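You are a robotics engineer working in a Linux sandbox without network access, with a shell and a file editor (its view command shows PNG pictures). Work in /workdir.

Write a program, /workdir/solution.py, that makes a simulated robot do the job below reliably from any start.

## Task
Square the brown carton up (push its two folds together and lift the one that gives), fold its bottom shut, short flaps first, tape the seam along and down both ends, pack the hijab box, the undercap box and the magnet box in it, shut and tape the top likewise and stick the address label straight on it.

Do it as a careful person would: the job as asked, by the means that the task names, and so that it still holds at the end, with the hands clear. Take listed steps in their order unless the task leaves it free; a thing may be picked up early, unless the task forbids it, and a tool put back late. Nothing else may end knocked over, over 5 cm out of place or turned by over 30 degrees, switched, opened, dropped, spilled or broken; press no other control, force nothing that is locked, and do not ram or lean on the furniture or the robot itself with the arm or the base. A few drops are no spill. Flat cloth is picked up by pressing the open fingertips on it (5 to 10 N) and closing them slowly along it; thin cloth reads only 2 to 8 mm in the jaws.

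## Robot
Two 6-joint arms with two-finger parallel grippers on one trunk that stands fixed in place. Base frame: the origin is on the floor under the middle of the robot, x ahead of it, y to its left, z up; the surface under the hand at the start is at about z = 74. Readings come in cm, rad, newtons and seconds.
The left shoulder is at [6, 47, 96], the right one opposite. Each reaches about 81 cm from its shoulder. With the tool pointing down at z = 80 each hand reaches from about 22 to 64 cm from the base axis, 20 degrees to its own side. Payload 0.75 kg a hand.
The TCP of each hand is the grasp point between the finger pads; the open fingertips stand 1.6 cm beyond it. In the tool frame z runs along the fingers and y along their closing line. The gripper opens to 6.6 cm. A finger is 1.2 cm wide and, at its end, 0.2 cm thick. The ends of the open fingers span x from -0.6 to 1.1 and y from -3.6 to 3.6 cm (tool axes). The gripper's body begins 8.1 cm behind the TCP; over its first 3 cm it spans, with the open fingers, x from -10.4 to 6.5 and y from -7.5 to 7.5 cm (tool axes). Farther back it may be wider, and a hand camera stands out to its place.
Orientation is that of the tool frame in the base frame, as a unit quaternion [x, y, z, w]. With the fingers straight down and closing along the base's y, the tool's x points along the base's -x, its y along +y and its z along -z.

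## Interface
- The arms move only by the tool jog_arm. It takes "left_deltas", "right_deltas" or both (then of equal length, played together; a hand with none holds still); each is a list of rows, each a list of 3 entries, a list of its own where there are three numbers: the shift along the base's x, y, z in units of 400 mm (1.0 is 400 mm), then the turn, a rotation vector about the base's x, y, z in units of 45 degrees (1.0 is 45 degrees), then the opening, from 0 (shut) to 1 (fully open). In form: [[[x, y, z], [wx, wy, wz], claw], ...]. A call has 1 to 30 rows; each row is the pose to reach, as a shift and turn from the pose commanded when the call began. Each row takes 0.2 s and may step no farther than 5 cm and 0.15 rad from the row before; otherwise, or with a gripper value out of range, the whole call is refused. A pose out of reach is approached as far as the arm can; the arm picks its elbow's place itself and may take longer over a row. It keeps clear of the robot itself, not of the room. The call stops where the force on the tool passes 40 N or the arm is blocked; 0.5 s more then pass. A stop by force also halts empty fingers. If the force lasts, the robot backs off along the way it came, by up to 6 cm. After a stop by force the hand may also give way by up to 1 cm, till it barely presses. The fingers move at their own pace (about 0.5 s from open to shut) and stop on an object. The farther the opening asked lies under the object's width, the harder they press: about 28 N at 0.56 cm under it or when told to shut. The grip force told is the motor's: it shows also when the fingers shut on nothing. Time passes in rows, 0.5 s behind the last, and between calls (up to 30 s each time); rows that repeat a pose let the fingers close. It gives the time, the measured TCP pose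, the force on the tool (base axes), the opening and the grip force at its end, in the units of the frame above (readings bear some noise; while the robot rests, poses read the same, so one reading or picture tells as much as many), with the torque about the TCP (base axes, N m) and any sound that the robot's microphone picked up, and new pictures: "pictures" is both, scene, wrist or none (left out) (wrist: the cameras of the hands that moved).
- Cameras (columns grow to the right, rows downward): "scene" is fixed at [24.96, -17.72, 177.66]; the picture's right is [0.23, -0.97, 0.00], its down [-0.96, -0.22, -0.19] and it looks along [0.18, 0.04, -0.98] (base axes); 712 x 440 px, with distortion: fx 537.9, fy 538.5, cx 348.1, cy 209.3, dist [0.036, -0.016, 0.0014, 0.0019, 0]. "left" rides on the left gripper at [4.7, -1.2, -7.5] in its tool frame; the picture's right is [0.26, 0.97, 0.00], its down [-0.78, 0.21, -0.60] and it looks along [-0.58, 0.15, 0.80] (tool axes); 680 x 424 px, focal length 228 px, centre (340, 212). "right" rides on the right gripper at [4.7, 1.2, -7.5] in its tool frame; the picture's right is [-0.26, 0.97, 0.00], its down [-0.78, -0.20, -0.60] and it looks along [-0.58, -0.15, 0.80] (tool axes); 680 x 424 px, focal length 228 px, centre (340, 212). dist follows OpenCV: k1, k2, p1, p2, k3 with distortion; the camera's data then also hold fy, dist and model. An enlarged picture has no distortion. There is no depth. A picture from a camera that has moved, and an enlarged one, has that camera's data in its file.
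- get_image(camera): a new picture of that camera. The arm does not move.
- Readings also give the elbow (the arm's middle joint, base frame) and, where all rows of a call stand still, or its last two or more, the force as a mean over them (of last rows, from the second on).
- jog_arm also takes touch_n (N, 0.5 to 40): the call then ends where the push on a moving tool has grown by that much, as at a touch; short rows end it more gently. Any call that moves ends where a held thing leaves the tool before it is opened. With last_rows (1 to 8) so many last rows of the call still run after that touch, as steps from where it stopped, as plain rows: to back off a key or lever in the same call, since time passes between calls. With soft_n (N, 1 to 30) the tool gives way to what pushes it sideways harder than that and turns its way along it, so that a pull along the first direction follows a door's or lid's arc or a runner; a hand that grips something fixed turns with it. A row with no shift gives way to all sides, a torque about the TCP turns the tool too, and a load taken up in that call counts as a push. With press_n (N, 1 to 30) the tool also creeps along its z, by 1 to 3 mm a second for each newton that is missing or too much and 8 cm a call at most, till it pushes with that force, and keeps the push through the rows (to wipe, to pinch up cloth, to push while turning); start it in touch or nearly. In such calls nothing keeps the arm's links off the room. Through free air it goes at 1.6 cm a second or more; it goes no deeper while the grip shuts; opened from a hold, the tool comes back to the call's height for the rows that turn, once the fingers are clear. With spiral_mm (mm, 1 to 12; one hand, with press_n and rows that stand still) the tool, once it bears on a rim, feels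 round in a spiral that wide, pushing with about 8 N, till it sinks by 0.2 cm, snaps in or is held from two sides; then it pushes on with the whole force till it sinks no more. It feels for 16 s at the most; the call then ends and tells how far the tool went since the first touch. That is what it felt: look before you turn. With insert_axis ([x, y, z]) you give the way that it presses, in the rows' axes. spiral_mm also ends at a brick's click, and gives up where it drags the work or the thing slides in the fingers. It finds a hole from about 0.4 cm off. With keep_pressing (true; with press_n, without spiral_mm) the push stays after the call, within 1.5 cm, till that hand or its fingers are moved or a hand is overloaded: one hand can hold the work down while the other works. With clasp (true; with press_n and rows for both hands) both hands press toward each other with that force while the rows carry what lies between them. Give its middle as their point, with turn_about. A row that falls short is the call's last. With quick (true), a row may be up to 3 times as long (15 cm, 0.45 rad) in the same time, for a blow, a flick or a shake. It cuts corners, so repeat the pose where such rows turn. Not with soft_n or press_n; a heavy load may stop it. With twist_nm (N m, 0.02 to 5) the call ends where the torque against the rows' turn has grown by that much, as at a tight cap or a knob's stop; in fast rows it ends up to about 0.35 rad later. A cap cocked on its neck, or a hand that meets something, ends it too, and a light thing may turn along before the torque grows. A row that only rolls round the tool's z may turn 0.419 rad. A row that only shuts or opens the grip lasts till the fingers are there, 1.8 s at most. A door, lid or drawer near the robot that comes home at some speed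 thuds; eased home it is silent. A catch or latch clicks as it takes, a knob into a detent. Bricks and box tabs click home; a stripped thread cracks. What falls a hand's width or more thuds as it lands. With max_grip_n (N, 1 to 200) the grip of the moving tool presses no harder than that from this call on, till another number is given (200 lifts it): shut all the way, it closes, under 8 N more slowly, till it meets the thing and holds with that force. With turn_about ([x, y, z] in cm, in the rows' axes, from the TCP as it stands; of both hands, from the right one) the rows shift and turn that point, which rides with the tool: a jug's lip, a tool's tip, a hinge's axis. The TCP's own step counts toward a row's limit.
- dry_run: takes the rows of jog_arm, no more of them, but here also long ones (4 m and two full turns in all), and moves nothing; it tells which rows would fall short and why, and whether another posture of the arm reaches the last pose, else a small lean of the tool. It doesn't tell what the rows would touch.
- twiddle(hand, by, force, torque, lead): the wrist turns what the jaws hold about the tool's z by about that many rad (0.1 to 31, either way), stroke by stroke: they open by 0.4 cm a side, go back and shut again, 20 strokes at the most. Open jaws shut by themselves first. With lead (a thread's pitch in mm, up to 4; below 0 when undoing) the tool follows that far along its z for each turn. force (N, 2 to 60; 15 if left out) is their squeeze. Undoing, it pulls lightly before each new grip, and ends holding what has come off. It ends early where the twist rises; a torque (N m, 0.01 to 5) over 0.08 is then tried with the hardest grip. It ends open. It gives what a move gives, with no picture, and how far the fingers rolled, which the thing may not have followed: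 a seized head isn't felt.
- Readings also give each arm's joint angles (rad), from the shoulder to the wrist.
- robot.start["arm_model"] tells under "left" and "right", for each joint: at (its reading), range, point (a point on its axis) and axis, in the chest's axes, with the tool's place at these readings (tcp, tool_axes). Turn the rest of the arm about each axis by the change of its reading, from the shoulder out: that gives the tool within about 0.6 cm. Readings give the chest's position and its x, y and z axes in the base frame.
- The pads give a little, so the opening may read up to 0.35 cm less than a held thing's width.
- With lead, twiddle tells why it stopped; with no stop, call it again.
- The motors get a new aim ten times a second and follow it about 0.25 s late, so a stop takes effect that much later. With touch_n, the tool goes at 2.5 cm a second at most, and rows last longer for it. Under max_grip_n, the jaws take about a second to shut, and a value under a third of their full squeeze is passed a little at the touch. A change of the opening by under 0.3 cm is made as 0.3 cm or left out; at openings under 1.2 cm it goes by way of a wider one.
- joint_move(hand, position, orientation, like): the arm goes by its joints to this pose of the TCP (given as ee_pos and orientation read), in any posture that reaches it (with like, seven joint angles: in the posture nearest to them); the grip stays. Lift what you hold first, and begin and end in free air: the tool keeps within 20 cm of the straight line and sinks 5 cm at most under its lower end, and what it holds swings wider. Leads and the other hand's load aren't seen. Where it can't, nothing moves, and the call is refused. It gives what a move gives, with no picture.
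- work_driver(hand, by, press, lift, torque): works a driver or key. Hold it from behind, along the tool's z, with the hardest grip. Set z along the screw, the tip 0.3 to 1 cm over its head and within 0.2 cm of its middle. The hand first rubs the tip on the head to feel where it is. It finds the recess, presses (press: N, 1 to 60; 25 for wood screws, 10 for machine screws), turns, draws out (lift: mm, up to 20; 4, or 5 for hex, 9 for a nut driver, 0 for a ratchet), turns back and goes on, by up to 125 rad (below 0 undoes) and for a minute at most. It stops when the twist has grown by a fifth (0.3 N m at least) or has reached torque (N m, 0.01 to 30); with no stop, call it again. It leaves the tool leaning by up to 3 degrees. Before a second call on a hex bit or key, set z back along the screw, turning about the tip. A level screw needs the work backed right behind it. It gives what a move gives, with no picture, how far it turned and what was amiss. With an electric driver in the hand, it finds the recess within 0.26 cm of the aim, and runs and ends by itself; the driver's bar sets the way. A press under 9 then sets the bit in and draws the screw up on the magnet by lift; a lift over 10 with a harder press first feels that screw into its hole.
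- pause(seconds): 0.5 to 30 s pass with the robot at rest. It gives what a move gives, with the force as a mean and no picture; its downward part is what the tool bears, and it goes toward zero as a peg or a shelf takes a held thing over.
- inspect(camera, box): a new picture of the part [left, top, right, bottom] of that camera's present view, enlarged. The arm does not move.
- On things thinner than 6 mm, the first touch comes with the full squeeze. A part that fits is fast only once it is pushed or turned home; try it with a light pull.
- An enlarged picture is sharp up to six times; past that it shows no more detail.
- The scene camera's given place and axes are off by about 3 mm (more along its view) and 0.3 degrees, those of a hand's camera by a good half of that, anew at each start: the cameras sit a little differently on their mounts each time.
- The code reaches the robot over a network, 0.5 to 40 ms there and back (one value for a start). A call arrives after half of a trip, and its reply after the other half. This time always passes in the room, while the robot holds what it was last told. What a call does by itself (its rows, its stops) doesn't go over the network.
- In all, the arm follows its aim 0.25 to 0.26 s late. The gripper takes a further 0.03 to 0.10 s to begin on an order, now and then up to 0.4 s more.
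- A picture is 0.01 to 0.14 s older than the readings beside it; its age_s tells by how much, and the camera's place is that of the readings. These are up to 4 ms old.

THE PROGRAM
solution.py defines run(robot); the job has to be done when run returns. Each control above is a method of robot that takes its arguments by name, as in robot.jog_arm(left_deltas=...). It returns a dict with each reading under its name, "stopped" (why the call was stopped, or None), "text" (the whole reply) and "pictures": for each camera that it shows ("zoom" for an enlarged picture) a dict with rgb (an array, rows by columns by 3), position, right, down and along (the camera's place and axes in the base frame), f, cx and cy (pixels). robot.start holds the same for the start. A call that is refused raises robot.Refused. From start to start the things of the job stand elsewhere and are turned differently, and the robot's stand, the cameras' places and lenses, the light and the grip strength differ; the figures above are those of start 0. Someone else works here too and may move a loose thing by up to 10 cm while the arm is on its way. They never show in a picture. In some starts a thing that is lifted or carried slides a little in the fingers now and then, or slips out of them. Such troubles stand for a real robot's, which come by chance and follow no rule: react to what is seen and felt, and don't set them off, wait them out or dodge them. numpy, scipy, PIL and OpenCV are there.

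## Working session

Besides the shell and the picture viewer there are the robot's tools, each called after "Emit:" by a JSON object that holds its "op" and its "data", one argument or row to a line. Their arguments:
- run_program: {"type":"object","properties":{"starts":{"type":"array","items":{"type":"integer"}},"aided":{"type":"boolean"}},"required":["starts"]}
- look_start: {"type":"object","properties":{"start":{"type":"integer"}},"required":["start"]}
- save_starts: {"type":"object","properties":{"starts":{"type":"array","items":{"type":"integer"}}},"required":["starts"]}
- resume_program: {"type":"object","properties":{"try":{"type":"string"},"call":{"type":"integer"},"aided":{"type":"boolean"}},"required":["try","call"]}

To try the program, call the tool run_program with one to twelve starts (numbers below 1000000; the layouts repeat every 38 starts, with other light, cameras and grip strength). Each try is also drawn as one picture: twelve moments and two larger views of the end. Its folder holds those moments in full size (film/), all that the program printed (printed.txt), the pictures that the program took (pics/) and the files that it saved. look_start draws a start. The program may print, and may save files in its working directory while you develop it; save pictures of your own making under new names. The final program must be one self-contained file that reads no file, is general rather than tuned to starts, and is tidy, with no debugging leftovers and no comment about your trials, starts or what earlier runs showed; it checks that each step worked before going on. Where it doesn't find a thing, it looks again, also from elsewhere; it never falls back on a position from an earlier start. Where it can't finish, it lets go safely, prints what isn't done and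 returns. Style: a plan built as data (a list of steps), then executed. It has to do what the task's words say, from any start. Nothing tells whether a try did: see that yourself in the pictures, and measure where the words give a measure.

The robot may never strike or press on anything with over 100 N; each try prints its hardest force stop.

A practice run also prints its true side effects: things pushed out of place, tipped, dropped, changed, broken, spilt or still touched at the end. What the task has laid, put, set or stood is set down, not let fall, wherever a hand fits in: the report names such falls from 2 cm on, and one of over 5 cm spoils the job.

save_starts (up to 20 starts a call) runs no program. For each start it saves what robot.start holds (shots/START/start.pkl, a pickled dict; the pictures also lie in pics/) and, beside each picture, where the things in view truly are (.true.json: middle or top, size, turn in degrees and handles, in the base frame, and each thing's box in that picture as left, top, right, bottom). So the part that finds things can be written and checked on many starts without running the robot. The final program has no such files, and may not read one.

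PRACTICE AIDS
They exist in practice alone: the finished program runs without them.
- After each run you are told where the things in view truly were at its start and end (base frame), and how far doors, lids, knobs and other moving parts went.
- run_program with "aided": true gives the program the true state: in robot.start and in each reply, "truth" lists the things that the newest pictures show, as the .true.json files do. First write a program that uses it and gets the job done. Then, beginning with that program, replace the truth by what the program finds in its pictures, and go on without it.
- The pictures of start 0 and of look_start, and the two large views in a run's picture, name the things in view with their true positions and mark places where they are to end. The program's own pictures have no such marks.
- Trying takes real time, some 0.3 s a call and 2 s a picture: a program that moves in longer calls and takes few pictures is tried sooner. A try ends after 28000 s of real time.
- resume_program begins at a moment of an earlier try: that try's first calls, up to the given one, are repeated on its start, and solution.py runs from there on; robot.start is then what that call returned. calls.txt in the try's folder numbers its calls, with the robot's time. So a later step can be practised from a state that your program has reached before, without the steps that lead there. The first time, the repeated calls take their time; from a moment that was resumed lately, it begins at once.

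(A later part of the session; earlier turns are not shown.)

```bash
cd /workdir; ls; wc -l src/*; cat src/60_tape.py
```

```text
build.py
dev
gl
gt
lg
pics
runs
shots
sm
solution.py
src
src_bak1
src_bak10
src_bak11
src_bak12
src_bak2
src_bak3
src_bak4
src_bak5
src_bak6
src_bak7
src_bak8
src_bak9
start0
v
   119 src/10_geometry.py
   479 src/20_arms.py
   290 src/30_sight.py
   172 src/35_things.py
   293 src/40_job.py
   576 src/50_carton.py
   361 src/60_tape.py
   198 src/70_parking.py
   227 src/75_boxes.py
   126 src/80_label.py
    78 src/90_plan.py
  2919 total
# --------------------------------------------------------------------------------------------
# Taping
# --------------------------------------------------------------------------------------------

# The right hand's pose in the gun's axes as it takes the handle. Friction alone does not keep the
# heavy head up, so the gun is let tip between the fingers until its handle rests against the hand.
GUN_GRASP = Pose(vec(-3.4, -1.8, 2.3), lean(X, 7, 180))
GUN_HOLD = Pose(vec(-3.95, -1.8, 1.75), lean(X, 49, 180))
GUN_TOE = vec(16, 0, 0)
LOOSE_GRIP, FULL_GRIP = 10, 200
GUN_WEIGHT = 4.5
GUN_EXTENT = np.array([(along, across, up) for up in (0, 2 * GUN_MIDDLE) for along, across in
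                       ((-15.5, -1.8), (-9, -1.8), (0, 5), (8, 5.5), (16, 0), (16, -6.5), (8, -6.5))])
ROLLER_RADIUS = 1.2
TAPE_WIDTH, TAIL = 4.8, 4.5

# On the seam the gun leans toward the robot until the roller's near end bears right under the
# fingers. More upright, it would rock from one flap onto the other and stop laying tape.
SEAM_LEAN, WALL_LEAN = 12, 2

# The degrees by which the handle has twisted for each cm that it has forced the fingers apart.
PRYING = 35


def taping_place(job):
    return Place(max(37.0, job.room.edge + 7), -15.5, -47)


def tipping_path(place, slid=ZERO):
    """The right hand's way from the lying gun's handle up, with the gun's head left on the table.

    The gun is turned a little about the handle if the wrist needs that.
    """
    def path(twist):
        handle, axes = place.world(GUN_GRASP.p + slid), turn(Z, twist) @ place.axes
        spoke = GUN_GRASP.p + slid - GUN_TOE
        return [Pose(handle + axes @ (turn(Y, angle) @ spoke - spoke),
                     axes @ turn(Y, -min(13, angle / 2)) @ GUN_GRASP.R) for angle in range(0, 43, 7)]

    return max(map(path, (0, 3.5, -3.5, 7, -7)), key=lambda poses: min(0.0, best_posture('right', poses)[1]))


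def holds_gun(job):
    return 1.5 < job.right.opening < 4.0


def note_gun_hold(job, hold):
    job.gun_hold = hold
    roller, centre, extent = ((points - hold.p) @ hold.R for points in
                              (GUN_ROLLER, vec(2, 0, GUN_MIDDLE), GUN_EXTENT))
    job.right.carry(roller, GUN_WEIGHT, centre, extent)


def seen_gun_hold(view, pose):
    """The TCP's pose in the gun's axes for which handle and hub cover most red and least else, or None."""
    handle = np.vstack([slab((-10, -1.8), (-2.85, -0.75), GUN_MIDDLE + up) for up in (-1.3, 1.3)])
    red = ndimage.grey_closing(view.likeness(DEEP_RED)[::2, ::2], size=(9, 9)) - 0.5

    def merit(hold):
        mask = np.zeros(red.shape, np.uint8)
        for corners in (handle, lying_gun()[1]):
            pixels = np.clip(8 * view.project(seen_on(corners, hold, pose)), -1e5, 1e5)
            cv2.fillConvexPoly(mask, cv2.convexHull(pixels.astype(np.int32)), 1, shift=4)
        return float(red[mask > 0].sum()) / red.size

    hold, score = best_hold(GUN_HOLD, merit, range(-4, 3), (-1, 0, 1), np.arange(-15, 46, 7.5))
    return hold if score > 0.008 else None


def gun_sits_well(job, slide=1.3, swing=9):
    """Looks how the gun sits between the fingers. Tells whether it can be worked with like that."""
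    hold = seen_gun_hold(job.wrist_view(job.right), job.right.pose) or job.gun_hold
    log('   gun hold', hold is not job.gun_hold, rnd(hold.p - GUN_HOLD.p), rnd(np.degrees(rotvec(hold.R @ GUN_HOLD.R.T))[1]), job.right.opening)
    note_gun_hold(job, hold)
    return holds_gun(job) and same_hold(hold, GUN_HOLD, slide, swing)


def take_gun(job):
    body, arm = job.body, job.right
    for _ in range(5):
        find_gun(job)
        path = tipping_path(job.gun)
        body.reach(arm, moved(path[0], 14 * Z)._replace(grip=0.9), *path)
        body.shift(arm, -7 * Z)
        body.settle(arm)
        seen = fit_gun(job.wrist_view(arm), job.gun, 2, 6)
        if seen and seen.near(job.gun, 1.5, 5, 360):
            body.go(arm, path[0], speed=1.5)
            body.settle(arm)
            body.go(arm, Pose(grip=0), hold=14, max_grip_n=LOOSE_GRIP)
            note_gun_hold(job, GUN_HOLD)
            job.gun_home = job.gun_home or job.gun
            body.go(arm, *path, speed=1, hold=3, may_stop=True)
            body.go(arm, Pose(), hold=3, max_grip_n=FULL_GRIP)
            if gun_sits_well(job):
                body.shift(arm, 9 * Z - 6 * X, speed=2)
                return
            if not holds_gun(job):
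                leave_gun(job)
            elif job.gun.near(job.gun_home, 3, 15, 360):
                lay_gun_down(job, job.gun)
            else:
                body.shift(arm, 5 * Z, speed=1.5)
                put_gun_back(job)
        else:
            body.shift(arm, 10 * Z)
    raise Trouble('the tape gun does not come up')


def lay_gun_down(job, place):
    """Sets the gun's head on the table, lets it swing flat between the fingers and lets go."""
    body, arm = job.body, job.right
    path = tipping_path(place, job.gun_hold.p - GUN_HOLD.p)[::-1]
    body.go(arm, *path[:3], speed=1, may_stop=True)
    body.go(arm, *path[3:], speed=1, may_stop=True, max_grip_n=LOOSE_GRIP)
    job.gun = place
    leave_gun(job)


def leave_gun(job):
    body, arm = job.body, job.right
    arm.empty()
    job.gun_hold = None
    body.go(arm, arm.pose, Pose(grip=0.9), hold=2, max_grip_n=FULL_GRIP)
    body.go(arm, moved(arm.goal, -8 * arm.goal.R[:, 2]), moved(arm.goal, 20 * Z))


def put_gun_back(job):
    """Lays the gun down where it was taken from."""
    body, arm, path = job.body, job.right, tipping_path(job.gun_home)[::-1]
    body.reach(arm, moved(path[0], 9 * Z - 6 * X), *path)
    gun_sits_well(job)
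    body.go(arm, moved(path[0], 2 * Z), speed=2)
    body.settle(arm)
    lay_gun_down(job, job.gun_home)


def tidy_gun_away(job):
    """Sees to it that the gun lies where it was taken from."""
    for _ in range(3):
        find_gun(job)
        if job.gun.near(job.gun_home, 3, 15, 360):
            job.gun_home = None
            return
        take_gun(job)
        put_gun_back(job)
    raise Trouble('the tape gun is not back in its place')


class Roller:
    """The gun's roller, feeling its way over the carton.

    Points are in the carton's axes, from the middle of its top.
    """

    def __init__(self, job):
        self.job, self.arm, self.place, self.top = job, job.right, job.carton, job.rim + 0.2
        self.handle, self.twist, self.sense, self.cuts = self.arm.opening, 0.0, 1, 0
        self.take_face(X, 4.5, WALL_LEAN)

    def take_face(self, normal, force, leaning):
        """Sets the face to roll on next, and the force and the sideways lean to do that with."""
        self.normal, self.wanted, self.push, self.leaning, self.lead = normal, force, force - 1, leaning, ZERO

    def pose(self, tilt, point, push=ZERO):
        """The pose that puts the roller at a point, with the gun upright and its top tilted ahead."""
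        place = self.place
        axes = turn(place.u, self.leaning) @ turn(place.n, -tilt) @ np.column_stack([-Z, place.u, -place.n])
        return self.arm.at(place.world(point + self.top * Z), axes @ self.job.gun_hold.R, 0,
                           place.axes @ push)

    def force(self):
        return self.arm.force(free=self.place.n) @ self.place.axes

    def note_twist(self):
        """Follows the handle as the load twists it between the fingers. The first wall twists it ahead."""
        pried = PRYING * max(0.0, self.arm.opening - self.handle)
        if self.normal[0] < 1 and pried < 1.2:
            self.sense = -1
        self.arm.point = turn(self.job.gun_hold.R[2], self.sense * pried - self.twist) @ self.arm.point
        self.twist = self.sense * pried

    def at(self):
        return self.place.local(self.arm.place()) - self.top * Z

    def learn(self, error):
        """Notes that the roller is farther than it was taken to be by that much."""
        self.arm.point = self.arm.point + self.place.axes @ error @ self.arm.pose.R

    def go(self, tilt, point, push=ZERO):
        self.job.body.go(self.arm, self.pose(tilt, point + self.lead, push), speed=1.2, spin=0.06)
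        self.cuts += self.job.body.heard.count('snap')
        if not holds_gun(self.job):
            raise Trouble('the tape gun has slipped out of the fingers')
        self.note_twist()
        return point - self.at()

    def hover(self, tilt, point):
        """Comes to a point in the air, against the pull of the tape."""
        for _ in range(4):
            off = self.go(tilt, point)
            self.lead = np.clip(self.lead + 0.8 * off, -2.5, 2.5)
            if norm(off) < 0.5:
                return

    def sight(self):
        """Learns how far aside the roller is from the tape that runs to it, as the scene camera shows it."""
        along, across, up = self.at()
        guess = self.place.shifted(along, across)
        band = plate(vec(-ROLLER_RADIUS, -TAPE_WIDTH / 2, self.top + up),
                     vec(-ROLLER_RADIUS, TAPE_WIDTH / 2, self.top + up), vec(4.7, 0, 3))
        rims = [band[[0, 1]], band[[1, 2]], band[[3, 0]]]
        seen, score = Edges(self.job.zoom(guess.at(2, 0, self.top), 9)).fit(rims, guess, 3, 3)
        log('   sight score', round(score, 2), rnd(guess.local(seen.at())), round(seen.yaw - guess.yaw, 1))
        if score > 0.4:
            self.learn(guess.local(seen.at()) * Y)

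    def press(self, tilt, point):
        """Rolls to a point on the face, and presses on it as hard as the fingers allow.

        The roller is steered toward the near side only: the other way, the gun would fold between the fingers.
        """
        normal, ahead, cuts = self.normal, np.cross(self.normal, Y), self.cuts
        self.lead = self.lead - (self.lead @ normal) * normal
        for _ in range(5):
            off, force = self.go(tilt, point, -self.push * normal), self.force() @ normal
            deep, give = off @ normal, self.arm.give(self.place.axes @ normal)
            self.lead = np.clip(self.lead + 0.6 * (off - deep * normal), -2.5, (2.5, self.lead[1], 2.5))
            self.lead -= min(0.0, self.lead @ ahead) * ahead
            bears = force > 0.45 * self.wanted or self.twist * normal[0] > 1
            if self.cuts > cuts:
                return
            if not bears:
                self.learn(0.6 * normal)
                continue
            missing = min(self.wanted - force, (6 - abs(self.twist)) / 2)
            self.learn(np.clip(deep, -0.6, 0.6) * normal)
            self.push = float(np.clip(self.push + missing - np.clip(deep, -0.6, 0.6) / give,
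                                      0.7 * self.wanted, 1.5 * self.wanted))
            if missing < 0.25 * self.wanted and norm(off) < 1.2:
                return
        if not bears:
            raise Trouble('the tape gun does not bear on the carton')
        if norm(off) > 2.5:
            raise Trouble('the tape gun is caught on the carton')


def easiest(hand, options):
    """The first of these paths that an arm follows easily, or else the easiest."""
    return max(options, key=lambda path: min(0.05, best_posture(hand, path)[1]))


def holding_paths(place, top):
    """The left hand's ways onto both long flaps near their end, and from there onto the far one."""
    def path(first, second):
        both, far = place.at(-6.5, 0, top), place.at(-3, 5.9, top)
        ahead, aside = lean(place.u, first), lean(heading(place.yaw - 55), second)
        return [tip_at(both + 12 * Z - 3 * place.u, ahead, 1), tip_at(both, ahead, 1),
                tip_at(both + 5 * Z - 3 * place.u, ahead, 0),
                tip_at(far + 5 * Z - 6 * place.u + 2 * place.n, aside, 0), tip_at(far, aside, 0)]

    return easiest('left', [path(*tilts) for tilts in ((45, 50), (30, 35), (30, 25), (20, 20))])


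def press_down(job, arm, pose, force):
    job.body.go(arm, moved(pose, 1.5 * Z)._replace(push=-4 * Z), speed=1.5)
    job.body.go(arm, pose._replace(push=-force * Z), speed=1)


def run_tape(job):
    """Holds the long flaps shut and draws one strip up one end, along the seam and down the other."""
    body, left, right, roller = job.body, job.left, job.right, Roller(job)
    holding, out = holding_paths(job.carton, roller.top), END + ROLLER_RADIUS
    riding = ROLLER_RADIUS + TAPE_WIDTH / 2 * sin_cos(SEAM_LEAN)[0]
    body.reach(left, *holding)
    confirm_carton(job)
    body.go(left, moved(holding[1], 7.5 * Z))
    body.settle(left)
    press_down(job, left, holding[1], 10)
    body.reach(right, *(roller.pose(tilt, vec(along, 0, up)) for tilt, along, up in (
        (-32, out + 3, 5), (-32, out, -TAIL), (3, 8, 1.2), (3, -9, 1.2), (56, -out, 1.2), (32, -out, -TAIL))))
    if not gun_sits_well(job, 2.2, 14):
        raise Trouble('the tape gun has slid in the fingers')
    roller.hover(-32, vec(out + 3, 0, 1))
    roller.sight()
    roller.hover(-32, vec(out + 2.2, 0, -TAIL))
    for up in (-TAIL, -3.2, -1.4):
        roller.press(-32, vec(out, 0, up))
    roller.take_face(Z, 7.5, SEAM_LEAN)
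    roller.go(-28, vec(out + 0.3, 0.3, 3))
    roller.hover(0, vec(END - 3, 0.6, 3))
    for along, across in ((END - 3, 0.6), (5.5, 0.3), (2.8, 0.1)):
        roller.press(3, vec(along, across, riding))
    body.go(left, moved(holding[1], Z)._replace(push=ZERO), *holding[2:4], moved(holding[4], 3 * Z))
    body.settle(left)
    press_down(job, left, holding[4], 10)
    for along in np.linspace(0, 2.2 - END, 4):
        roller.press(3, vec(along, along / 30, riding))
    roller.take_face(-X, 4.8, WALL_LEAN)
    roller.go(10, vec(1.2 - END, 0, 3))
    roller.hover(50, vec(-out - 1.3, 0, 2))
    roller.hover(56, vec(-out - 1.3, 0, -2.1))
    cuts = roller.cuts
    for tilt, up in ((56, -2.1), (54, -3.3), (46, -4.2), (39, -4.8), (33, -5.4), (28, -6)):
        roller.press(tilt, vec(-out, 0, up))
        if roller.cuts > cuts:
            break
    roller.go(tilt, vec(-out - 2.5, 0, up))
    body.shift(right, 14 * Z, speed=2)
    body.go(left, moved(holding[4], Z)._replace(push=ZERO), moved(holding[3], 4 * Z))
    job.stand_clear(arms=[left])
    job.flaps = SHUT


def taped_share(view, place, line, beside):
    """The share of a line along which tape is seen, as far as beside to either side of it."""
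    def colours(across):
        points = place.world(line + across * Y)
        return np.stack([view.sample(view.log[..., channel], points) for channel in range(3)], axis=1)

    def covered(side):
        middle, bare = colours(side * beside), colours(side * 5.5)
        return (np.linalg.norm(middle - bare, axis=1) > 0.08) & (middle[:, 0] > bare[:, 0] - 0.3)

    log('   tape', [''.join('.#'[int(c)] for c in covered(side)) for side in (1, -1)])
    return min(covered(side).mean() for side in (1, -1))


def tape_down_ends(job):
    """Looks at both end walls with the hands' cameras. Tells whether tape runs down them."""
    place = job.carton

    def looking(side):
        ways = [heading(bearing(side * place.u) + swing) for swing in (0, 20, -20, 40, -40)]
        return easiest('left' if side > 0 else 'right', [
            [tip_at(place.at(-side * END, 0, job.rim + 5) - 7 * way, lean(way, 30), 1)] for way in ways])[0]

    job.body.travel([each_side(job, looking)])
    job.body.settle(job.left, job.right)
    return all(taped_share(job.wrist_view(arm), place,
                           np.linspace((along, 0, job.rim - 1.2), (along, 0, job.rim - 4), 10), 0) > 0.65
               for arm, along in ((job.left, -END), (job.right, END)))


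def is_taped(job):
    find_carton(job)
    seam = np.linspace((1 - END, 0, job.rim + 0.2), (END - 1, 0, job.rim + 0.2), 22)
    view = job.zoom(job.carton.at(up=job.rim), 15)
    return taped_share(view, job.carton, seam, 0.8) > 0.9 and tape_down_ends(job)


def tape_seam(job):
    if job.flaps == SHUT and is_taped(job):
        return
    job.flaps = AJAR
    shift_carton(job, taping_place(job), 1.5, 3)
    take_gun(job)
    run_tape(job)
    put_gun_back(job)
    if not is_taped(job):
        raise Trouble('the tape does not cover the seam and both ends')
```

```bash
cd /workdir; cat src/10_geometry.py src/20_arms.py
```

```text
"""Makes up a carton, packs three boxes in it, tapes it shut and labels it.

The job is the list PLAN at the end of this file. Lengths are in cm, forces in newtons, and
angles in degrees except for joint angles. Everything is in the robot's base frame.
"""
import copy
import itertools
import math
import re
from collections import namedtuple
from functools import partial

import cv2
import numpy as np
from scipy import ndimage, optimize, spatial
from scipy.spatial.transform import Rotation

# --------------------------------------------------------------------------------------------
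# Geometry
# --------------------------------------------------------------------------------------------

X, Y, Z = np.eye(3)
ZERO = np.zeros(3)
TABLE = 74.0


class Trouble(Exception):
    """A step did not go as planned."""


def vec(*values):
    return np.array(values, float)


def norm(v):
    return float(np.linalg.norm(v))


def unit(v):
    return np.asarray(v, float) / norm(v)


def sin_cos(degrees):
    return math.sin(math.radians(degrees)), math.cos(math.radians(degrees))


def heading(degrees):
    sin, cos = sin_cos(degrees)
    return vec(cos, sin, 0)


def bearing(v):
    return math.degrees(math.atan2(v[1], v[0]))


def wrap(angle, period=360):
    return (angle + period / 2) % period - period / 2


def matrix(rotation_vector):
    return Rotation.from_rotvec(rotation_vector).as_matrix()


def rotvec(R):
    return Rotation.from_matrix(R).as_rotvec()


def turn(axis, degrees):
    return matrix(unit(axis) * math.radians(degrees))


def lean(direction, tilt, roll=0):
    """Tool axes with the fingers tilted from straight down toward a level direction.

    Without roll the fingers close across that direction and the camera hangs below them.
    """
    sin, cos = sin_cos(tilt)
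    z, y = sin * direction - cos * Z, np.cross(Z, direction)
    return np.column_stack([np.cross(y, z), y, z]) @ turn(Z, roll)


class Place(namedtuple('Place', 'x y yaw')):
    """Where a thing stands on the table. Its length lies along u, and n points across it."""

    @property
    def u(self):
        return heading(self.yaw)

    @property
    def n(self):
        return heading(self.yaw + 90)

    @property
    def axes(self):
        return np.column_stack([self.u, self.n, Z])

    def at(self, along=0.0, across=0.0, up=0.0):
        return vec(self.x, self.y, TABLE) + self.axes @ (along, across, up)

    def world(self, points):
        return self.at() + np.asarray(points) @ self.axes.T

    def local(self, points):
        return (np.asarray(points) - self.at()) @ self.axes

    def shifted(self, along=0.0, across=0.0):
        return Place(*self.at(along, across)[:2], self.yaw)

    def both_ways(self):
        return [self, self._replace(yaw=wrap(self.yaw + 180))]

    def toward(self, other, share):
        return Place(*(a + (b - a) * share for a, b in zip(self, other)))

    def near(self, other, distance, angle, period=180):
        return (norm(self.at() - other.at()) <= distance
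                and abs(wrap(self.yaw - other.yaw, period)) <= angle)


# --------------------------------------------------------------------------------------------
# The arms
# --------------------------------------------------------------------------------------------

TIP = 1.6
OPENING = 6.6
SHOULDER = {'left': vec(6, 47, 96), 'right': vec(6, -47, 96)}
MIRROR = {'left': -1, 'right': 1}
UPPER_ARM, FOREARM, WRIST_TO_TCP = vec(6, 0, 30), 30.0, 20.0
ARM_LENGTH = norm(UPPER_ARM) + FOREARM
JOINT_LOW = vec(-3.05, -1.81, 0.035, -3.05, -1.83, -3.05)
JOINT_HIGH = vec(3.05, 1.22, 3.10, 3.05, 2.19, 3.05)
WRIST_BEND = 4
FOLDED = vec(0.1, -0.35, 2.0)
RAISED = vec(-0.35, 1.3)

# The joints are soft: their stiffness (N cm/rad), how far friction and gravity leave them behind
# their command (rad), and how uncertain the torques are that follow from this (N cm).
STIFFNESS = vec(6000, 26500, 22700, 1200, 4000, 1000)
DRAG = vec(2.2, 10, 6, 3.5, 4, 3) / 1000
SAG = vec(0.5, -6, -3.5, 0, 0, 0) / 1000
TORQUE_NOISE = vec(15, 250, 140, 6, 15, 5)

# A pose of the TCP, the opening (0 to 1) and the force to exert there. None keeps what was.
Pose = namedtuple('Pose', 'p R grip push', defaults=(None,) * 4)


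def tip_at(point, R, grip=None, push=None):
    return Pose(point - TIP * R[:, 2], R, grip, push)


def moved(pose, shift):
    return pose._replace(p=pose.p + shift)


def about_z(angle):
    sin, cos = math.sin(angle), math.cos(angle)
    return np.array([[cos, -sin, 0], [sin, cos, 0], [0, 0, 1]])


def about_y(angle):
    sin, cos = math.sin(angle), math.cos(angle)
    return np.array([[cos, 0, sin], [0, 1, 0], [-sin, 0, cos]])


def chain(hand, q):
    """The TCP's pose at these joint angles, with each joint's axis and a point on it."""
    side, shoulder = MIRROR[hand], SHOULDER[hand]
    base = about_z(side * q[0])
    elbow = shoulder + base @ about_y(q[1]) @ UPPER_ARM
    forearm = base @ about_y(q[1] + q[2])
    wrist = elbow + FOREARM * forearm[:, 2]
    rolled = forearm @ about_z(side * q[3])
    R = rolled @ about_y(q[4]) @ about_z(side * q[5])
    axes = [side * Z, base[:, 1], base[:, 1], side * forearm[:, 2], rolled[:, 1], side * R[:, 2]]
    points = [shoulder, shoulder, elbow, wrist, wrist, wrist]
    return Pose(wrist + WRIST_TO_TCP * R[:, 2], R), np.array(axes), np.array(points)


def jacobian(hand, q, point=ZERO):
    """How a point of the tool (tool axes) moves and turns with the joints."""
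    pose, axes, points = chain(hand, q)
    return np.vstack([np.cross(axes, pose.p + pose.R @ point - points).T, axes.T])


def slack(hand, pose):
    """How much farther the arm could stretch at this pose."""
    return ARM_LENGTH - norm(pose.p - WRIST_TO_TCP * pose.R[:, 2] - SHOULDER[hand])


def within_reach(hand, pose, spare):
    """The pose, drawn toward the shoulder if the arm could not stretch that much farther."""
    inward = unit(SHOULDER[hand] - pose.p + WRIST_TO_TCP * pose.R[:, 2])
    return moved(pose, max(0.0, spare - slack(hand, pose)) * inward)


def postures(hand, pose):
    """The joint angles for a pose, with the wrist bent one way and the other."""
    wrist = pose.p - WRIST_TO_TCP * pose.R[:, 2] - SHOULDER[hand]
    upper, crook = norm(UPPER_ARM), math.atan2(UPPER_ARM[0], UPPER_ARM[2])
    swing, side = math.atan2(wrist[1], wrist[0]), MIRROR[hand]
    bend = math.acos(min(1.0, (wrist @ wrist - upper ** 2 - FOREARM ** 2) / (2 * upper * FOREARM)))
    lift = (math.atan2(norm(wrist[:2]), wrist[2]) - crook
            - math.atan2(FOREARM * math.sin(bend), upper + FOREARM * math.cos(bend)))
    M = (about_z(swing) @ about_y(lift + bend + crook)).T @ pose.R
    roll, spin = math.atan2(M[1, 2], M[0, 2]), math.atan2(M[2, 1], -M[2, 0])
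    pitch = math.acos(min(1.0, max(-1.0, M[2, 2])))
    return [vec(side * swing, lift, bend + crook, side * wrap(roll + half, math.tau), sign * pitch,
                side * wrap(spin + half, math.tau)) for sign, half in ((1, 0), (-1, math.pi))]


def posture_near(hand, pose, near):
    options = postures(hand, pose)
    for q in options:
        q[3::2] = near[3::2] + wrap(q[3::2] - near[3::2], math.tau)
    return min(options, key=lambda q: np.abs(q - near).sum())


def blend(a, b, share):
    R = matrix(share * rotvec(b.R @ a.R.T)) @ a.R
    push = None if a.push is None or b.push is None else a.push + share * (b.push - a.push)
    return Pose(a.p + share * (b.p - a.p), R, b.grip, push)


def steps_between(a, b, length, angle):
    return max(1, math.ceil(max(norm(b.p - a.p) / length, norm(rotvec(b.R @ a.R.T)) / angle) - 1e-6))


def best_posture(hand, path):
    """The posture to begin a path in, and how easily the arm follows it (over 0 if it can)."""
    poses = [path[0]]
    for a, b in zip(path, path[1:]):
        count = steps_between(a, b, 6, 0.2)
        poses += [blend(a, b, (i + 1) / count) for i in range(count)]
    reach = (min(slack(hand, pose) for pose in poses) - 3.5) / 10
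    options = []
    for first in postures(hand, path[0]):
        Q = np.array(list(itertools.accumulate(poses, lambda q, pose: posture_near(hand, pose, q),
                                               initial=first)))
        margin = min((Q - JOINT_LOW).min(), (JOINT_HIGH - Q).min(),
                     (Q[:, WRIST_BEND] * np.sign(first[WRIST_BEND])).min() - 0.1) - 0.08
        options.append((min(margin, 0.4) - 0.04 * np.abs(Q[:, 3]).mean(), margin, first))
    _, margin, first = max(options, key=lambda option: option[0])
    return first, min(reach, margin)


class Arm:
    """One arm: where it is meant to be, what it is told, and where it is."""

    def __init__(self, hand, reading):
        self.hand, self.offsets = hand, np.zeros(6)
        self.empty()
        self.relax()
        self.read(reading)
        self.restart(min(1.0, self.opening / OPENING))

    def empty(self):
        self.carry(TIP * Z, 0.0, ZERO, np.zeros((0, 3)))

    def carry(self, point, weight, centre, extent):
        """Notes the held thing: where it works, its weight and centre, and its outer points."""
        self.point, self.weight, self.centre, self.extent = point, weight, centre, extent

    def read(self, reading):
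        self.reported = Pose(vec(*reading[self.hand + '_ee_pos']),
                             Rotation.from_quat(reading[self.hand + '_orientation']).as_matrix())
        self.motors = posture_near(self.hand, self.reported,
                                   np.delete(reading[self.hand + '_joint angles'], 2))
        self.opening = reading[self.hand + '_opening']

    @property
    def joints(self):
        return self.motors + self.offsets

    @property
    def pose(self):
        return chain(self.hand, self.joints)[0]

    def restart(self, grip):
        """Takes the measured pose as the commanded one, which is roughly so after a stop."""
        self.told, self.goal = self.reported, self.pose._replace(grip=grip, push=ZERO)
        self.q, self.drag, self.told_exactly = self.joints, np.zeros(6), False

    def relax(self):
        """Forgets the corrections that were made to the commands."""
        self.bias, self.trim = SAG, np.zeros(6)

    def _holding_torque(self, q):
        return self.weight * jacobian(self.hand, q, self.centre)[2]

    def aim(self, goal):
        """The command that brings the soft arm to a goal and makes it push there."""
        q = posture_near(self.hand, goal, self.q)
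        self.drag = np.clip(self.drag + (q - self.q) / 0.003, -1, 1)
        self.q, self.goal = q, goal
        torque = goal.push @ jacobian(self.hand, q, self.point)[:3] + self._holding_torque(q)
        lead = DRAG * (1 + self.weight / 12) * self.drag + self.bias + torque / STIFFNESS
        motors = chain(self.hand, q - self.offsets)[0]
        lead = self.trim + jacobian(self.hand, q - self.offsets) @ lead
        return within_reach(self.hand, Pose(motors.p + lead[:3], matrix(lead[3:]) @ motors.R, goal.grip), 2)

    def at(self, place, R, grip=None, push=None):
        """The pose that puts the working point at a place."""
        return Pose(place - R @ self.point, R, grip, push)

    def place(self):
        """Where the working point is."""
        return self.pose.p + self.pose.R @ self.point

    def lag(self):
        """How far the working point is short of its goal."""
        return self.goal.p + self.goal.R @ self.point - self.place()

    def correct(self):
        """Takes up what the arm falls short by in free air."""
        shift = np.clip(self.goal.p - self.pose.p, -1.5, 1.5)
        twist = np.clip(rotvec(self.goal.R @ self.pose.R.T), -0.06, 0.06)
        self.trim = self.trim + 0.8 * np.r_[shift, twist]

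    def force(self, free=None):
        """The force on the working point, from how far the joints yield.

        free is a direction in which the force is known to be small.
        """
        q, told = self.joints, posture_near(self.hand, self.told, self.motors)
        yielded = self.motors - told + SAG + DRAG * self.drag
        torque = (STIFFNESS * yielded + self._holding_torque(q)) / TORQUE_NOISE
        lever = jacobian(self.hand, q, self.point)[:3].T / TORQUE_NOISE[:, None]
        if free is not None:
            lever, torque = np.vstack([lever, free / 1.5]), np.r_[torque, 0]
        return np.linalg.lstsq(lever, torque, rcond=None)[0]

    def give(self, direction):
        """How far the working point yields to one newton."""
        lever = direction @ jacobian(self.hand, self.q, self.point)[:3]
        return float((lever ** 2 / STIFFNESS).sum())


def hand_points(grip):
    """Points on the outside of a hand (tool axes): fingers, rail, camera, bracket and wrist."""
    half = grip * OPENING / 2
    points = [(x * (0.6 + 0.34 * back), y * min(half + 0.2 + 0.5 * back, 6.5), TIP - back)
              for back in (0, 1.2, 2.5, 4, 6.5) for x in (-1, 0, 1) for y in (-1, 1)]
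    points += [(x, y, z) for x in (-2, 2) for y in (-7.5, -4, 0, 4, 7.5) for z in (-8.1, -11.1)]
    points += [(x, y, z) for x in (-10.4, -7) for y in (-2.2, 0, 2.2) for z in (-8.1, -10, -12)]
    points += [(6.5, y, z) for y in (-2.5, 0, 2.5) for z in (-6.8, -9.5)]
    points += [(x, y, z) for x in (-3.5, 3.5) for y in (-3.5, 3.5) for z in (-15, -19, -23)]
    return np.array(points, float)


def outer_points(pose, extent=np.zeros((0, 3))):
    return pose.p + np.vstack([hand_points(pose.grip), extent]) @ pose.R.T


def sweep(hand, start, end, lift):
    """Poses along a straight line of the joints, with the arm raised in between."""
    shares = np.linspace(0, 1, 8 + math.ceil(np.abs(end - start).sum() / 0.02))[:, None]
    line = start + shares * (end - start)
    line[:, 1:3] += lift * np.clip(5 * np.minimum(shares, 1 - shares), 0, 1) * (RAISED - line[:, 1:3])
    poses = [chain(hand, q)[0] for q in line]
    kept = poses[:1]
    for pose, following in zip(poses[1:], poses[2:]):
        if steps_between(kept[-1], following, 4.4, 0.135) > 1:
            kept.append(pose)
    return kept[1:] + poses[-1:]


class Body:
    """Both arms, moved together."""

    def __init__(self, robot, room):
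        self.robot, self.room = robot, room
        self.left, self.right = self.arms = Arm('left', robot.start), Arm('right', robot.start)
        self.heard = ''

    def _take(self, reading):
        self.heard += ''.join(line for line in reading['text'].splitlines() if line.startswith('heard'))
        for arm in self.arms:
            arm.read(reading)

    def _jog(self, commands, goals, options):
        """Plays the commands for these goals. Gives the goals to go on with, and why they stopped."""
        rows = {arm.hand + '_deltas': [[((c.p - arm.told.p) / 40).tolist(),
                                        (rotvec(c.R @ arm.told.R.T) / (math.pi / 4)).tolist(),
                                        float(np.clip(c.grip, 0, 1))] for c in path]
                for arm, path in commands.items()}
        reading = self.robot.jog_arm(**rows, **options)
        self._take(reading)
        for arm, path in commands.items():
            arm.told = path[-1]
        if reading['stopped']:
            for arm in self.arms:
                arm.restart(arm.goal.grip)
            lost = re.search(r'row (\d+) \((\w+) hand\): the held thing left', reading['stopped'])
            if lost and not len(getattr(self, lost[2]).extent):
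                # The open fingers have only come off something that they touched.
                return goals[int(lost[1]) - 1:], None
            return [], reading['stopped']
        short = re.search(r'out of reach.*?row (\d+)(?:.*?short by ([\d.]+) cm and ([\d.]+) rad)?', reading['text'])
        if not short:
            return [], None
        for arm, goal in goals[int(short[1]) - 1].items():
            arm.told, arm.told_exactly = arm.aim(goal._replace(p=arm.pose.p, R=arm.pose.R)), False
        slight = short[2] and float(short[2]) < 1 and float(short[3]) < 0.08
        return goals[int(short[1]):], None if slight else 'a pose was out of reach'

    def move(self, waypoints, speed=4.0, spin=0.12, hold=0, may_stop=False, **options):
        """Follows straight lines through waypoints, each a pose for every arm that moves.

        speed and spin are cm and rad to a row. Tells whether the arms got to the end.
        """
        arms = list(waypoints[0])
        last, goals = {arm: arm.goal for arm in arms}, []
        for waypoint in waypoints:
            full = {arm: Pose(*(old if new is None else new
                                for old, new in zip(last[arm], waypoint[arm]))) for arm in arms}
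            count = max(max(steps_between(last[arm], full[arm], speed, spin),
                            math.ceil(norm(full[arm].push - last[arm].push) / 2.5)) for arm in arms)
            goals += [{arm: blend(last[arm], full[arm], (i + 1) / count) for arm in arms}
                      for i in range(count)]
            last = full
        goals += [last] * hold
        self.heard = ''
        while goals:
            commands, rows = {arm: [arm.told] for arm in arms}, []
            while goals and len(rows) < 25 and all(
                    norm(rotvec(goals[0][arm].R @ arm.told.R.T)) < 2.7 for arm in arms):
                aims = {arm: arm.aim(goal) for arm, goal in goals[0].items()}
                count = max(steps_between(commands[arm][-1], aims[arm], 4.9, 0.148) for arm in arms)
                rows += [goals.pop(0)] * count
                for arm, path in commands.items():
                    path += [blend(path[-1], aims[arm], (i + 1) / count) for i in range(count)]
            left_over, why = self._jog({arm: path[1:] for arm, path in commands.items()}, rows, options)
            if why and may_stop:
                return False
            if why:
                raise Trouble(f'the arm stopped ({why})')
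            goals = left_over + goals
        return True

    def go(self, arm, *poses, **options):
        return self.move([{arm: pose} for pose in poses], **options)

    def shift(self, arm, by, **options):
        return self.go(arm, Pose(arm.goal.p + by), **options)

    def wait(self, seconds):
        self._take(self.robot.pause(seconds=seconds))

    def settle(self, *arms, times=1):
        """Brings arms that are in free air onto their goals."""
        for _ in range(times):
            for arm in arms:
                arm.correct()
            self.move([{arm: Pose() for arm in arms}])
        for arm in arms:
            arm.correct()

    def touch_down(self, arms, depth, step):
        """Lowers the hands step by step, each until it bears on something."""
        for _ in range(round(depth / step)):
            free = [arm for arm in arms if arm.lag()[2] > -0.38]
            if free:
                self.move([{arm: Pose(arm.goal.p - step * Z) for arm in free}])

    def level(self, arm, tolerance=0.06):
        """Works the arm through its friction to just the height of its goal."""
        for _ in range(8):
            short = arm.goal.p[2] - arm.pose.p[2]
            if abs(short) < tolerance:
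                return
            change = np.r_[np.linalg.solve(jacobian(arm.hand, arm.q)[:3, :3], short * Z), ZERO]
            reverses = (change * arm.drag < 0) & (np.abs(change) > 0.001)
            arm.drag = np.where(reverses, np.sign(change) / 2, arm.drag)
            arm.bias = arm.bias + change
            self.go(arm, Pose())

    def set_joints(self, arm, motors):
        """Commands the joints themselves, after which the commanded pose is known exactly."""
        pose = chain(arm.hand, motors)[0]
        reading = self.robot.joint_move(hand=arm.hand, position=pose.p.tolist(),
                                        orientation=Rotation.from_matrix(pose.R).as_quat().tolist(),
                                        like=np.insert(motors, 2, 0).tolist())
        self._take(reading)
        arm.restart(arm.goal.grip)
        if reading['stopped']:
            raise Trouble(f"the arm stopped ({reading['stopped']})")
        arm.told, arm.told_exactly = pose, True

    def flip_wrist(self, arm):
        """Bends a nearly straight wrist over to its other side, which jogging cannot do."""
        motors = arm.q - arm.offsets
        motors[WRIST_BEND] *= -1
        self.set_joints(arm, motors)

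    def _route(self, arm, end, grip):
        """The lowest sweep to a posture that keeps the hand and its load clear of the room."""
        def clearance(pose):
            points = outer_points(pose._replace(grip=grip), arm.extent)
            return min(self.room.clearance(points), points[:, 2].min() - TABLE)

        wanted = np.clip(0.8 * min(clearance(arm.goal), clearance(chain(arm.hand, end)[0])), 1, 3)
        routes = []
        for lift in (0, 0.15, 0.3, 0.5, 0.8):
            poses = sweep(arm.hand, arm.q, end, lift)
            lacking = sum(max(0.0, wanted - clearance(pose)) for pose in poses)
            routes.append((lacking + lift, poses))
            if not lacking:
                break
        return [pose._replace(grip=grip, push=ZERO) for pose in min(routes, key=lambda r: r[0])[1]]

    def _sweep(self, ends, grips):
        routes = {arm: self._route(arm, end, grips[arm]) for arm, end in ends.items()}
        for arm in ends:
            arm.relax()
        self.move([{arm: route[min(i, len(route) - 1)] for arm, route in routes.items()}
                   for i in range(max(map(len, routes.values())))], speed=4.5, spin=0.14)

    def travel(self, waypoints):
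        """Swings the arms through free air to the first waypoint, in postures that suit them all."""
        ends, grips, folded = {}, {}, {}
        for arm, first in waypoints[0].items():
            ends[arm], ease = best_posture(arm.hand, [waypoint[arm] for waypoint in waypoints])
            if ease < -0.2:
                raise Trouble(f'the {arm.hand} arm cannot reach that')
            grips[arm] = arm.goal.grip if first.grip is None else first.grip
            bend = arm.q[WRIST_BEND]
            if bend * ends[arm][WRIST_BEND] < 0:
                rolls = ends[arm] if bend > 0 else arm.q
                folded[arm] = np.r_[FOLDED, rolls[3], 0.3 * np.sign(bend), rolls[5]]
        if folded:
            self._sweep(folded, grips)
        for arm in folded:
            self.flip_wrist(arm)
        self._sweep(ends, grips)
        for arm, end in ends.items():
            if np.abs(arm.joints - end).max() > 0.5:
                raise Trouble(f'the {arm.hand} arm took another posture')
            if not arm.told_exactly:
                goal = arm.goal
                self.set_joints(arm, arm.motors + SAG)
                self.go(arm, goal)
            arm.correct()

    def reach(self, arm, *poses):
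        self.travel([{arm: pose} for pose in poses])


Block = namedtuple('Block', 'place length width height')


def block_distance(block, points):
    local = block.place.local(points)
    beyond = np.stack([np.abs(local[..., 0]) - block.length / 2,
                       np.abs(local[..., 1]) - block.width / 2, local[..., 2] - block.height], -1)
    return np.linalg.norm(np.maximum(beyond, 0), axis=-1) + np.minimum(beyond.max(axis=-1), 0)


class Room:
    """What stands in the hands' way: known things as blocks, and other clutter as maps."""

    CORNER, CELLS, CELL = vec(15, -85), (150, 300), 0.5
    LOW, TALL = 4.5, 30.0
    UNSEEN = {'unseen near': Block(Place(55, 0, 0), 60, 180, 9.5),
              'unseen far': Block(Place(75, 0, 0), 28, 180, TALL)}

    def __init__(self):
        self.blocks = {'platform': Block(Place(0, 0, 0), 42, 140, 10.5), **self.UNSEEN}
        self.edge = 25.0
        self.clutter, self.free = {}, np.zeros(self.CELLS)

    def cells(self):
        index = np.moveaxis(np.indices(self.CELLS), 0, -1)
        return np.dstack([self.CORNER + self.CELL * index, np.full(self.CELLS, TABLE)])

    def chart(self, low, tall, free):
        """Takes the cells that hold low or tall clutter, and those that are free."""
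        self.clutter = {height: self.CELL * np.maximum(ndimage.distance_transform_edt(~mask) - 0.8, 0)
                        for height, mask in ((self.LOW, low), (self.TALL, tall)) if mask.any()}
        self.free = self.CELL * ndimage.distance_transform_edt(free)

    def read(self, chart, points):
        index = np.moveaxis((points[..., :2] - self.CORNER) / self.CELL, -1, 0)
        return ndimage.map_coordinates(chart, index, order=1, mode='nearest')

    def elbow_room(self, points):
        """How far points lie inside the free part of the table."""
        return self.read(self.free, points)

    def distances(self, points, without=()):
        """How far points are from everything on the table but the things named."""
        found = [np.hypot(self.read(chart, points), np.maximum(points[..., 2] - TABLE - height, 0))
                 for height, chart in self.clutter.items()]
        found += [block_distance(block, points) for name, block in self.blocks.items()
                  if name not in without]
        return np.min(found, axis=0)

    def clearance(self, points, without=()):
        return float(self.distances(points, without).min())
```

```bash
cd /workdir; cat src/90_plan.py; cat dev/r13.py; cat dev/exp.py; cat dev/full.py; cat gl gt lg
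```

```text
# --------------------------------------------------------------------------------------------
# The plan
# --------------------------------------------------------------------------------------------

Step = namedtuple('Step', 'what action tries', defaults=(4,))

PLAN = [
    Step('find the things', survey, 2),
    Step('move the boxes out of the way', make_room, 6),
    Step('square the carton up', square_up),
    Step('stand the carton bottom up', stand_bottom_up),
    Step('fold the short bottom flaps', fold_short_flaps),
    Step('fold the long bottom flaps', fold_long_flaps),
    Step('tape the bottom', tape_seam),
    Step('see that the tape gun is back', tidy_gun_away, 2),
    Step('see that the boxes are out of the way', keep_room),
    Step('turn the carton over', turn_over),
    Step('spread the long top flaps', spread_long_flaps),
    *(Step(f'pack the {box.name}', partial(pack, box=box)) for box in BOXES),
    Step('fold the short top flaps', fold_short_flaps),
    Step('fold the long top flaps', fold_long_flaps),
    Step('tape the top', tape_seam),
    Step('see that the tape gun is back', tidy_gun_away, 2),
    Step('stick the label on', label_carton),
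    Step('see that the label is straight', check_label, 2),
]


def back_off(job):
    """Takes the low hands off whatever they touch: back along the fingers, and then up."""
    low = {arm: arm.pose._replace(push=ZERO) for arm in job.body.arms if arm.place()[2] < TABLE + 27}
    if low:
        for up, speed in ((1.5, 1.5), (13.5, 2.5)):
            job.body.move([{arm: within_reach(arm.hand, moved(pose, up * Z - 3 * pose.R[:, 2]), 6)
                            for arm, pose in low.items()}], speed=speed, may_stop=True)


def put_things_down(job):
    """Puts the tape gun or a box that a hand still holds back where it was taken from."""
    if job.gun_hold and holds_gun(job):
        put_gun_back(job)
    job.right.empty()
    job.gun_hold = None
    if job.held not in (None, 'label'):
        if holds_box(job, job.held.box):
            set_box_down(job, job.held.origin)
        else:
            let_go(job)
    if job.held is None:
        job.left.empty()


def attempt(job, action):
    """Runs an action. Gives what went wrong, or None."""
    try:
        action(job)
    except (Trouble, job.robot.Refused) as trouble:
        return str(trouble)
    return None


def carry_out(job, step):
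    for _ in range(step.tries):
        trouble = attempt(job, step.action)
        if trouble is None:
            return True
        print(f'Trying to {step.what}: {trouble}.')
        for remedy in (back_off, put_things_down):
            attempt(job, remedy)
    return False


def run(robot):
    job, undone = Job(robot), list(PLAN)
    while undone and carry_out(job, undone[0]):
        undone.pop(0)
    attempt(job, Job.stand_clear)
    print('Not done: ' + '; '.join(step.what for step in undone) + '.' if undone else 'All done.')
def run(robot):
    run_,idx,*more=open('/workdir/dev/which.txt').read().split(); idx=int(idx)
    job=load_job(robot,run_,f's{idx}'); trace_roller(job,True)
    g=Roller.go
    def go(s,tilt,point,push=ZERO):
        r=g(s,tilt,point,push)
        o={''.join(w[0] for w in t['name'][13:].split()):t['now'] for t in job.robot.newest if t['name'].startswith('brown') and 'now' in t and 'flap' in t['name']}
        gun=next((t for t in job.robot.newest if t['name']=='red tape gun'),{})
        log('   flaps',o,gun.get('yaw'),gun.get('tilt'),rnd(np.degrees(job.right.joints)))
        return r
    Roller.go=go
    exec(open('/workdir/dev/exp.py').read(),globals(),{'job':job})
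    PLAN[idx]=PLAN[idx]._replace(tries=1)
    go_on(job,idx,idx+1)
r.hover(0,vec(9.5,-3.6,3.5))
for a in (9.5,7,5): r.press(3,vec(a,-3.6,1.7))
r.leaning=4; r.press(3,vec(5,-3.6,1.3))
r.leaning=-3; r.press(3,vec(5,-3.6,1.3))
for a in (2.5,0): r.press(3,vec(a,-3.6,1.3))
look()
gun_sits_well(job)
r.take_face(Z,7.5,12)
r.hover(0,vec(9.5,5.2,3.5))
for a in (9.5,7.5): r.press(3,vec(a,5.2,1.7))
r.go(3,vec(7.5,5.2,3.5)); r.go(3,vec(4.5,5.2,3.5))
for a in (4.5,2.5): r.press(3,vec(a,5.2,1.7))
for a in (2,0,-1.5): r.press(3,vec(a,3.6,1.7))
look()
def run(robot):
    job=Job(Proxy(robot)); trace_roller(job,False); go_on(job)
#!/bin/bash
# gl run from to : compact roller trace
./lg $1 200 | grep "^   go" | awk -v a=$2 -v b=$3 '$2>=a && $2<=b' | cut -c7-170 | sed 's/ pt \[[^]]*\]//; s/ lead \[[^]]*\]//; s/heard: //; s/pry 0//; s/-0\b\([] ]\)/0\1/g'
#!/bin/bash
./lg $1 220 | grep -E "^   (go|flaps|tape)" | sed 's/ pt \[[^]]*\]//; s/ lead \[[^]]*\]//; s/heard: //; s/pry 0//' | awk '/^   go/{printf "\n%s",substr($0,7)} /^   flaps/{printf " %s",substr($0,10)} /^   tape/{printf "\n%s",$0}' | sed 's/  */ /g' | cut -c1-${4:-200} | sed -n "${2:-8},${3:-40}p"
#!/bin/bash
# lg [run-prefix] [width] : log of the newest (or named) run
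d=$(ls -d /workdir/runs/${1:-}* | tail -1); echo $d; cat $d/log.txt | grep -v "^== saved" | grep -Ev '^ +!! call [0-9]+ +heard: (rip)$' | sed -E "s/; the commanded pose is now the measured one//g; s/ \(the readings are from after the stop\)//g; s/the force on the tool passed its limit at 40 N/F40/g; s/'//g; s/\.0\b//g; s/, / /g; s/fit_standing_carton/stand/; s/fit_lying_carton/lying/; s/fit_flat_carton/flat/; s/ \w+: 0\b//g; s/ [0-9.]+s$//; s/ 0?[0-9]+:[0-9]+:[0-9]+$//" | cut -c1-${2:-170}
```

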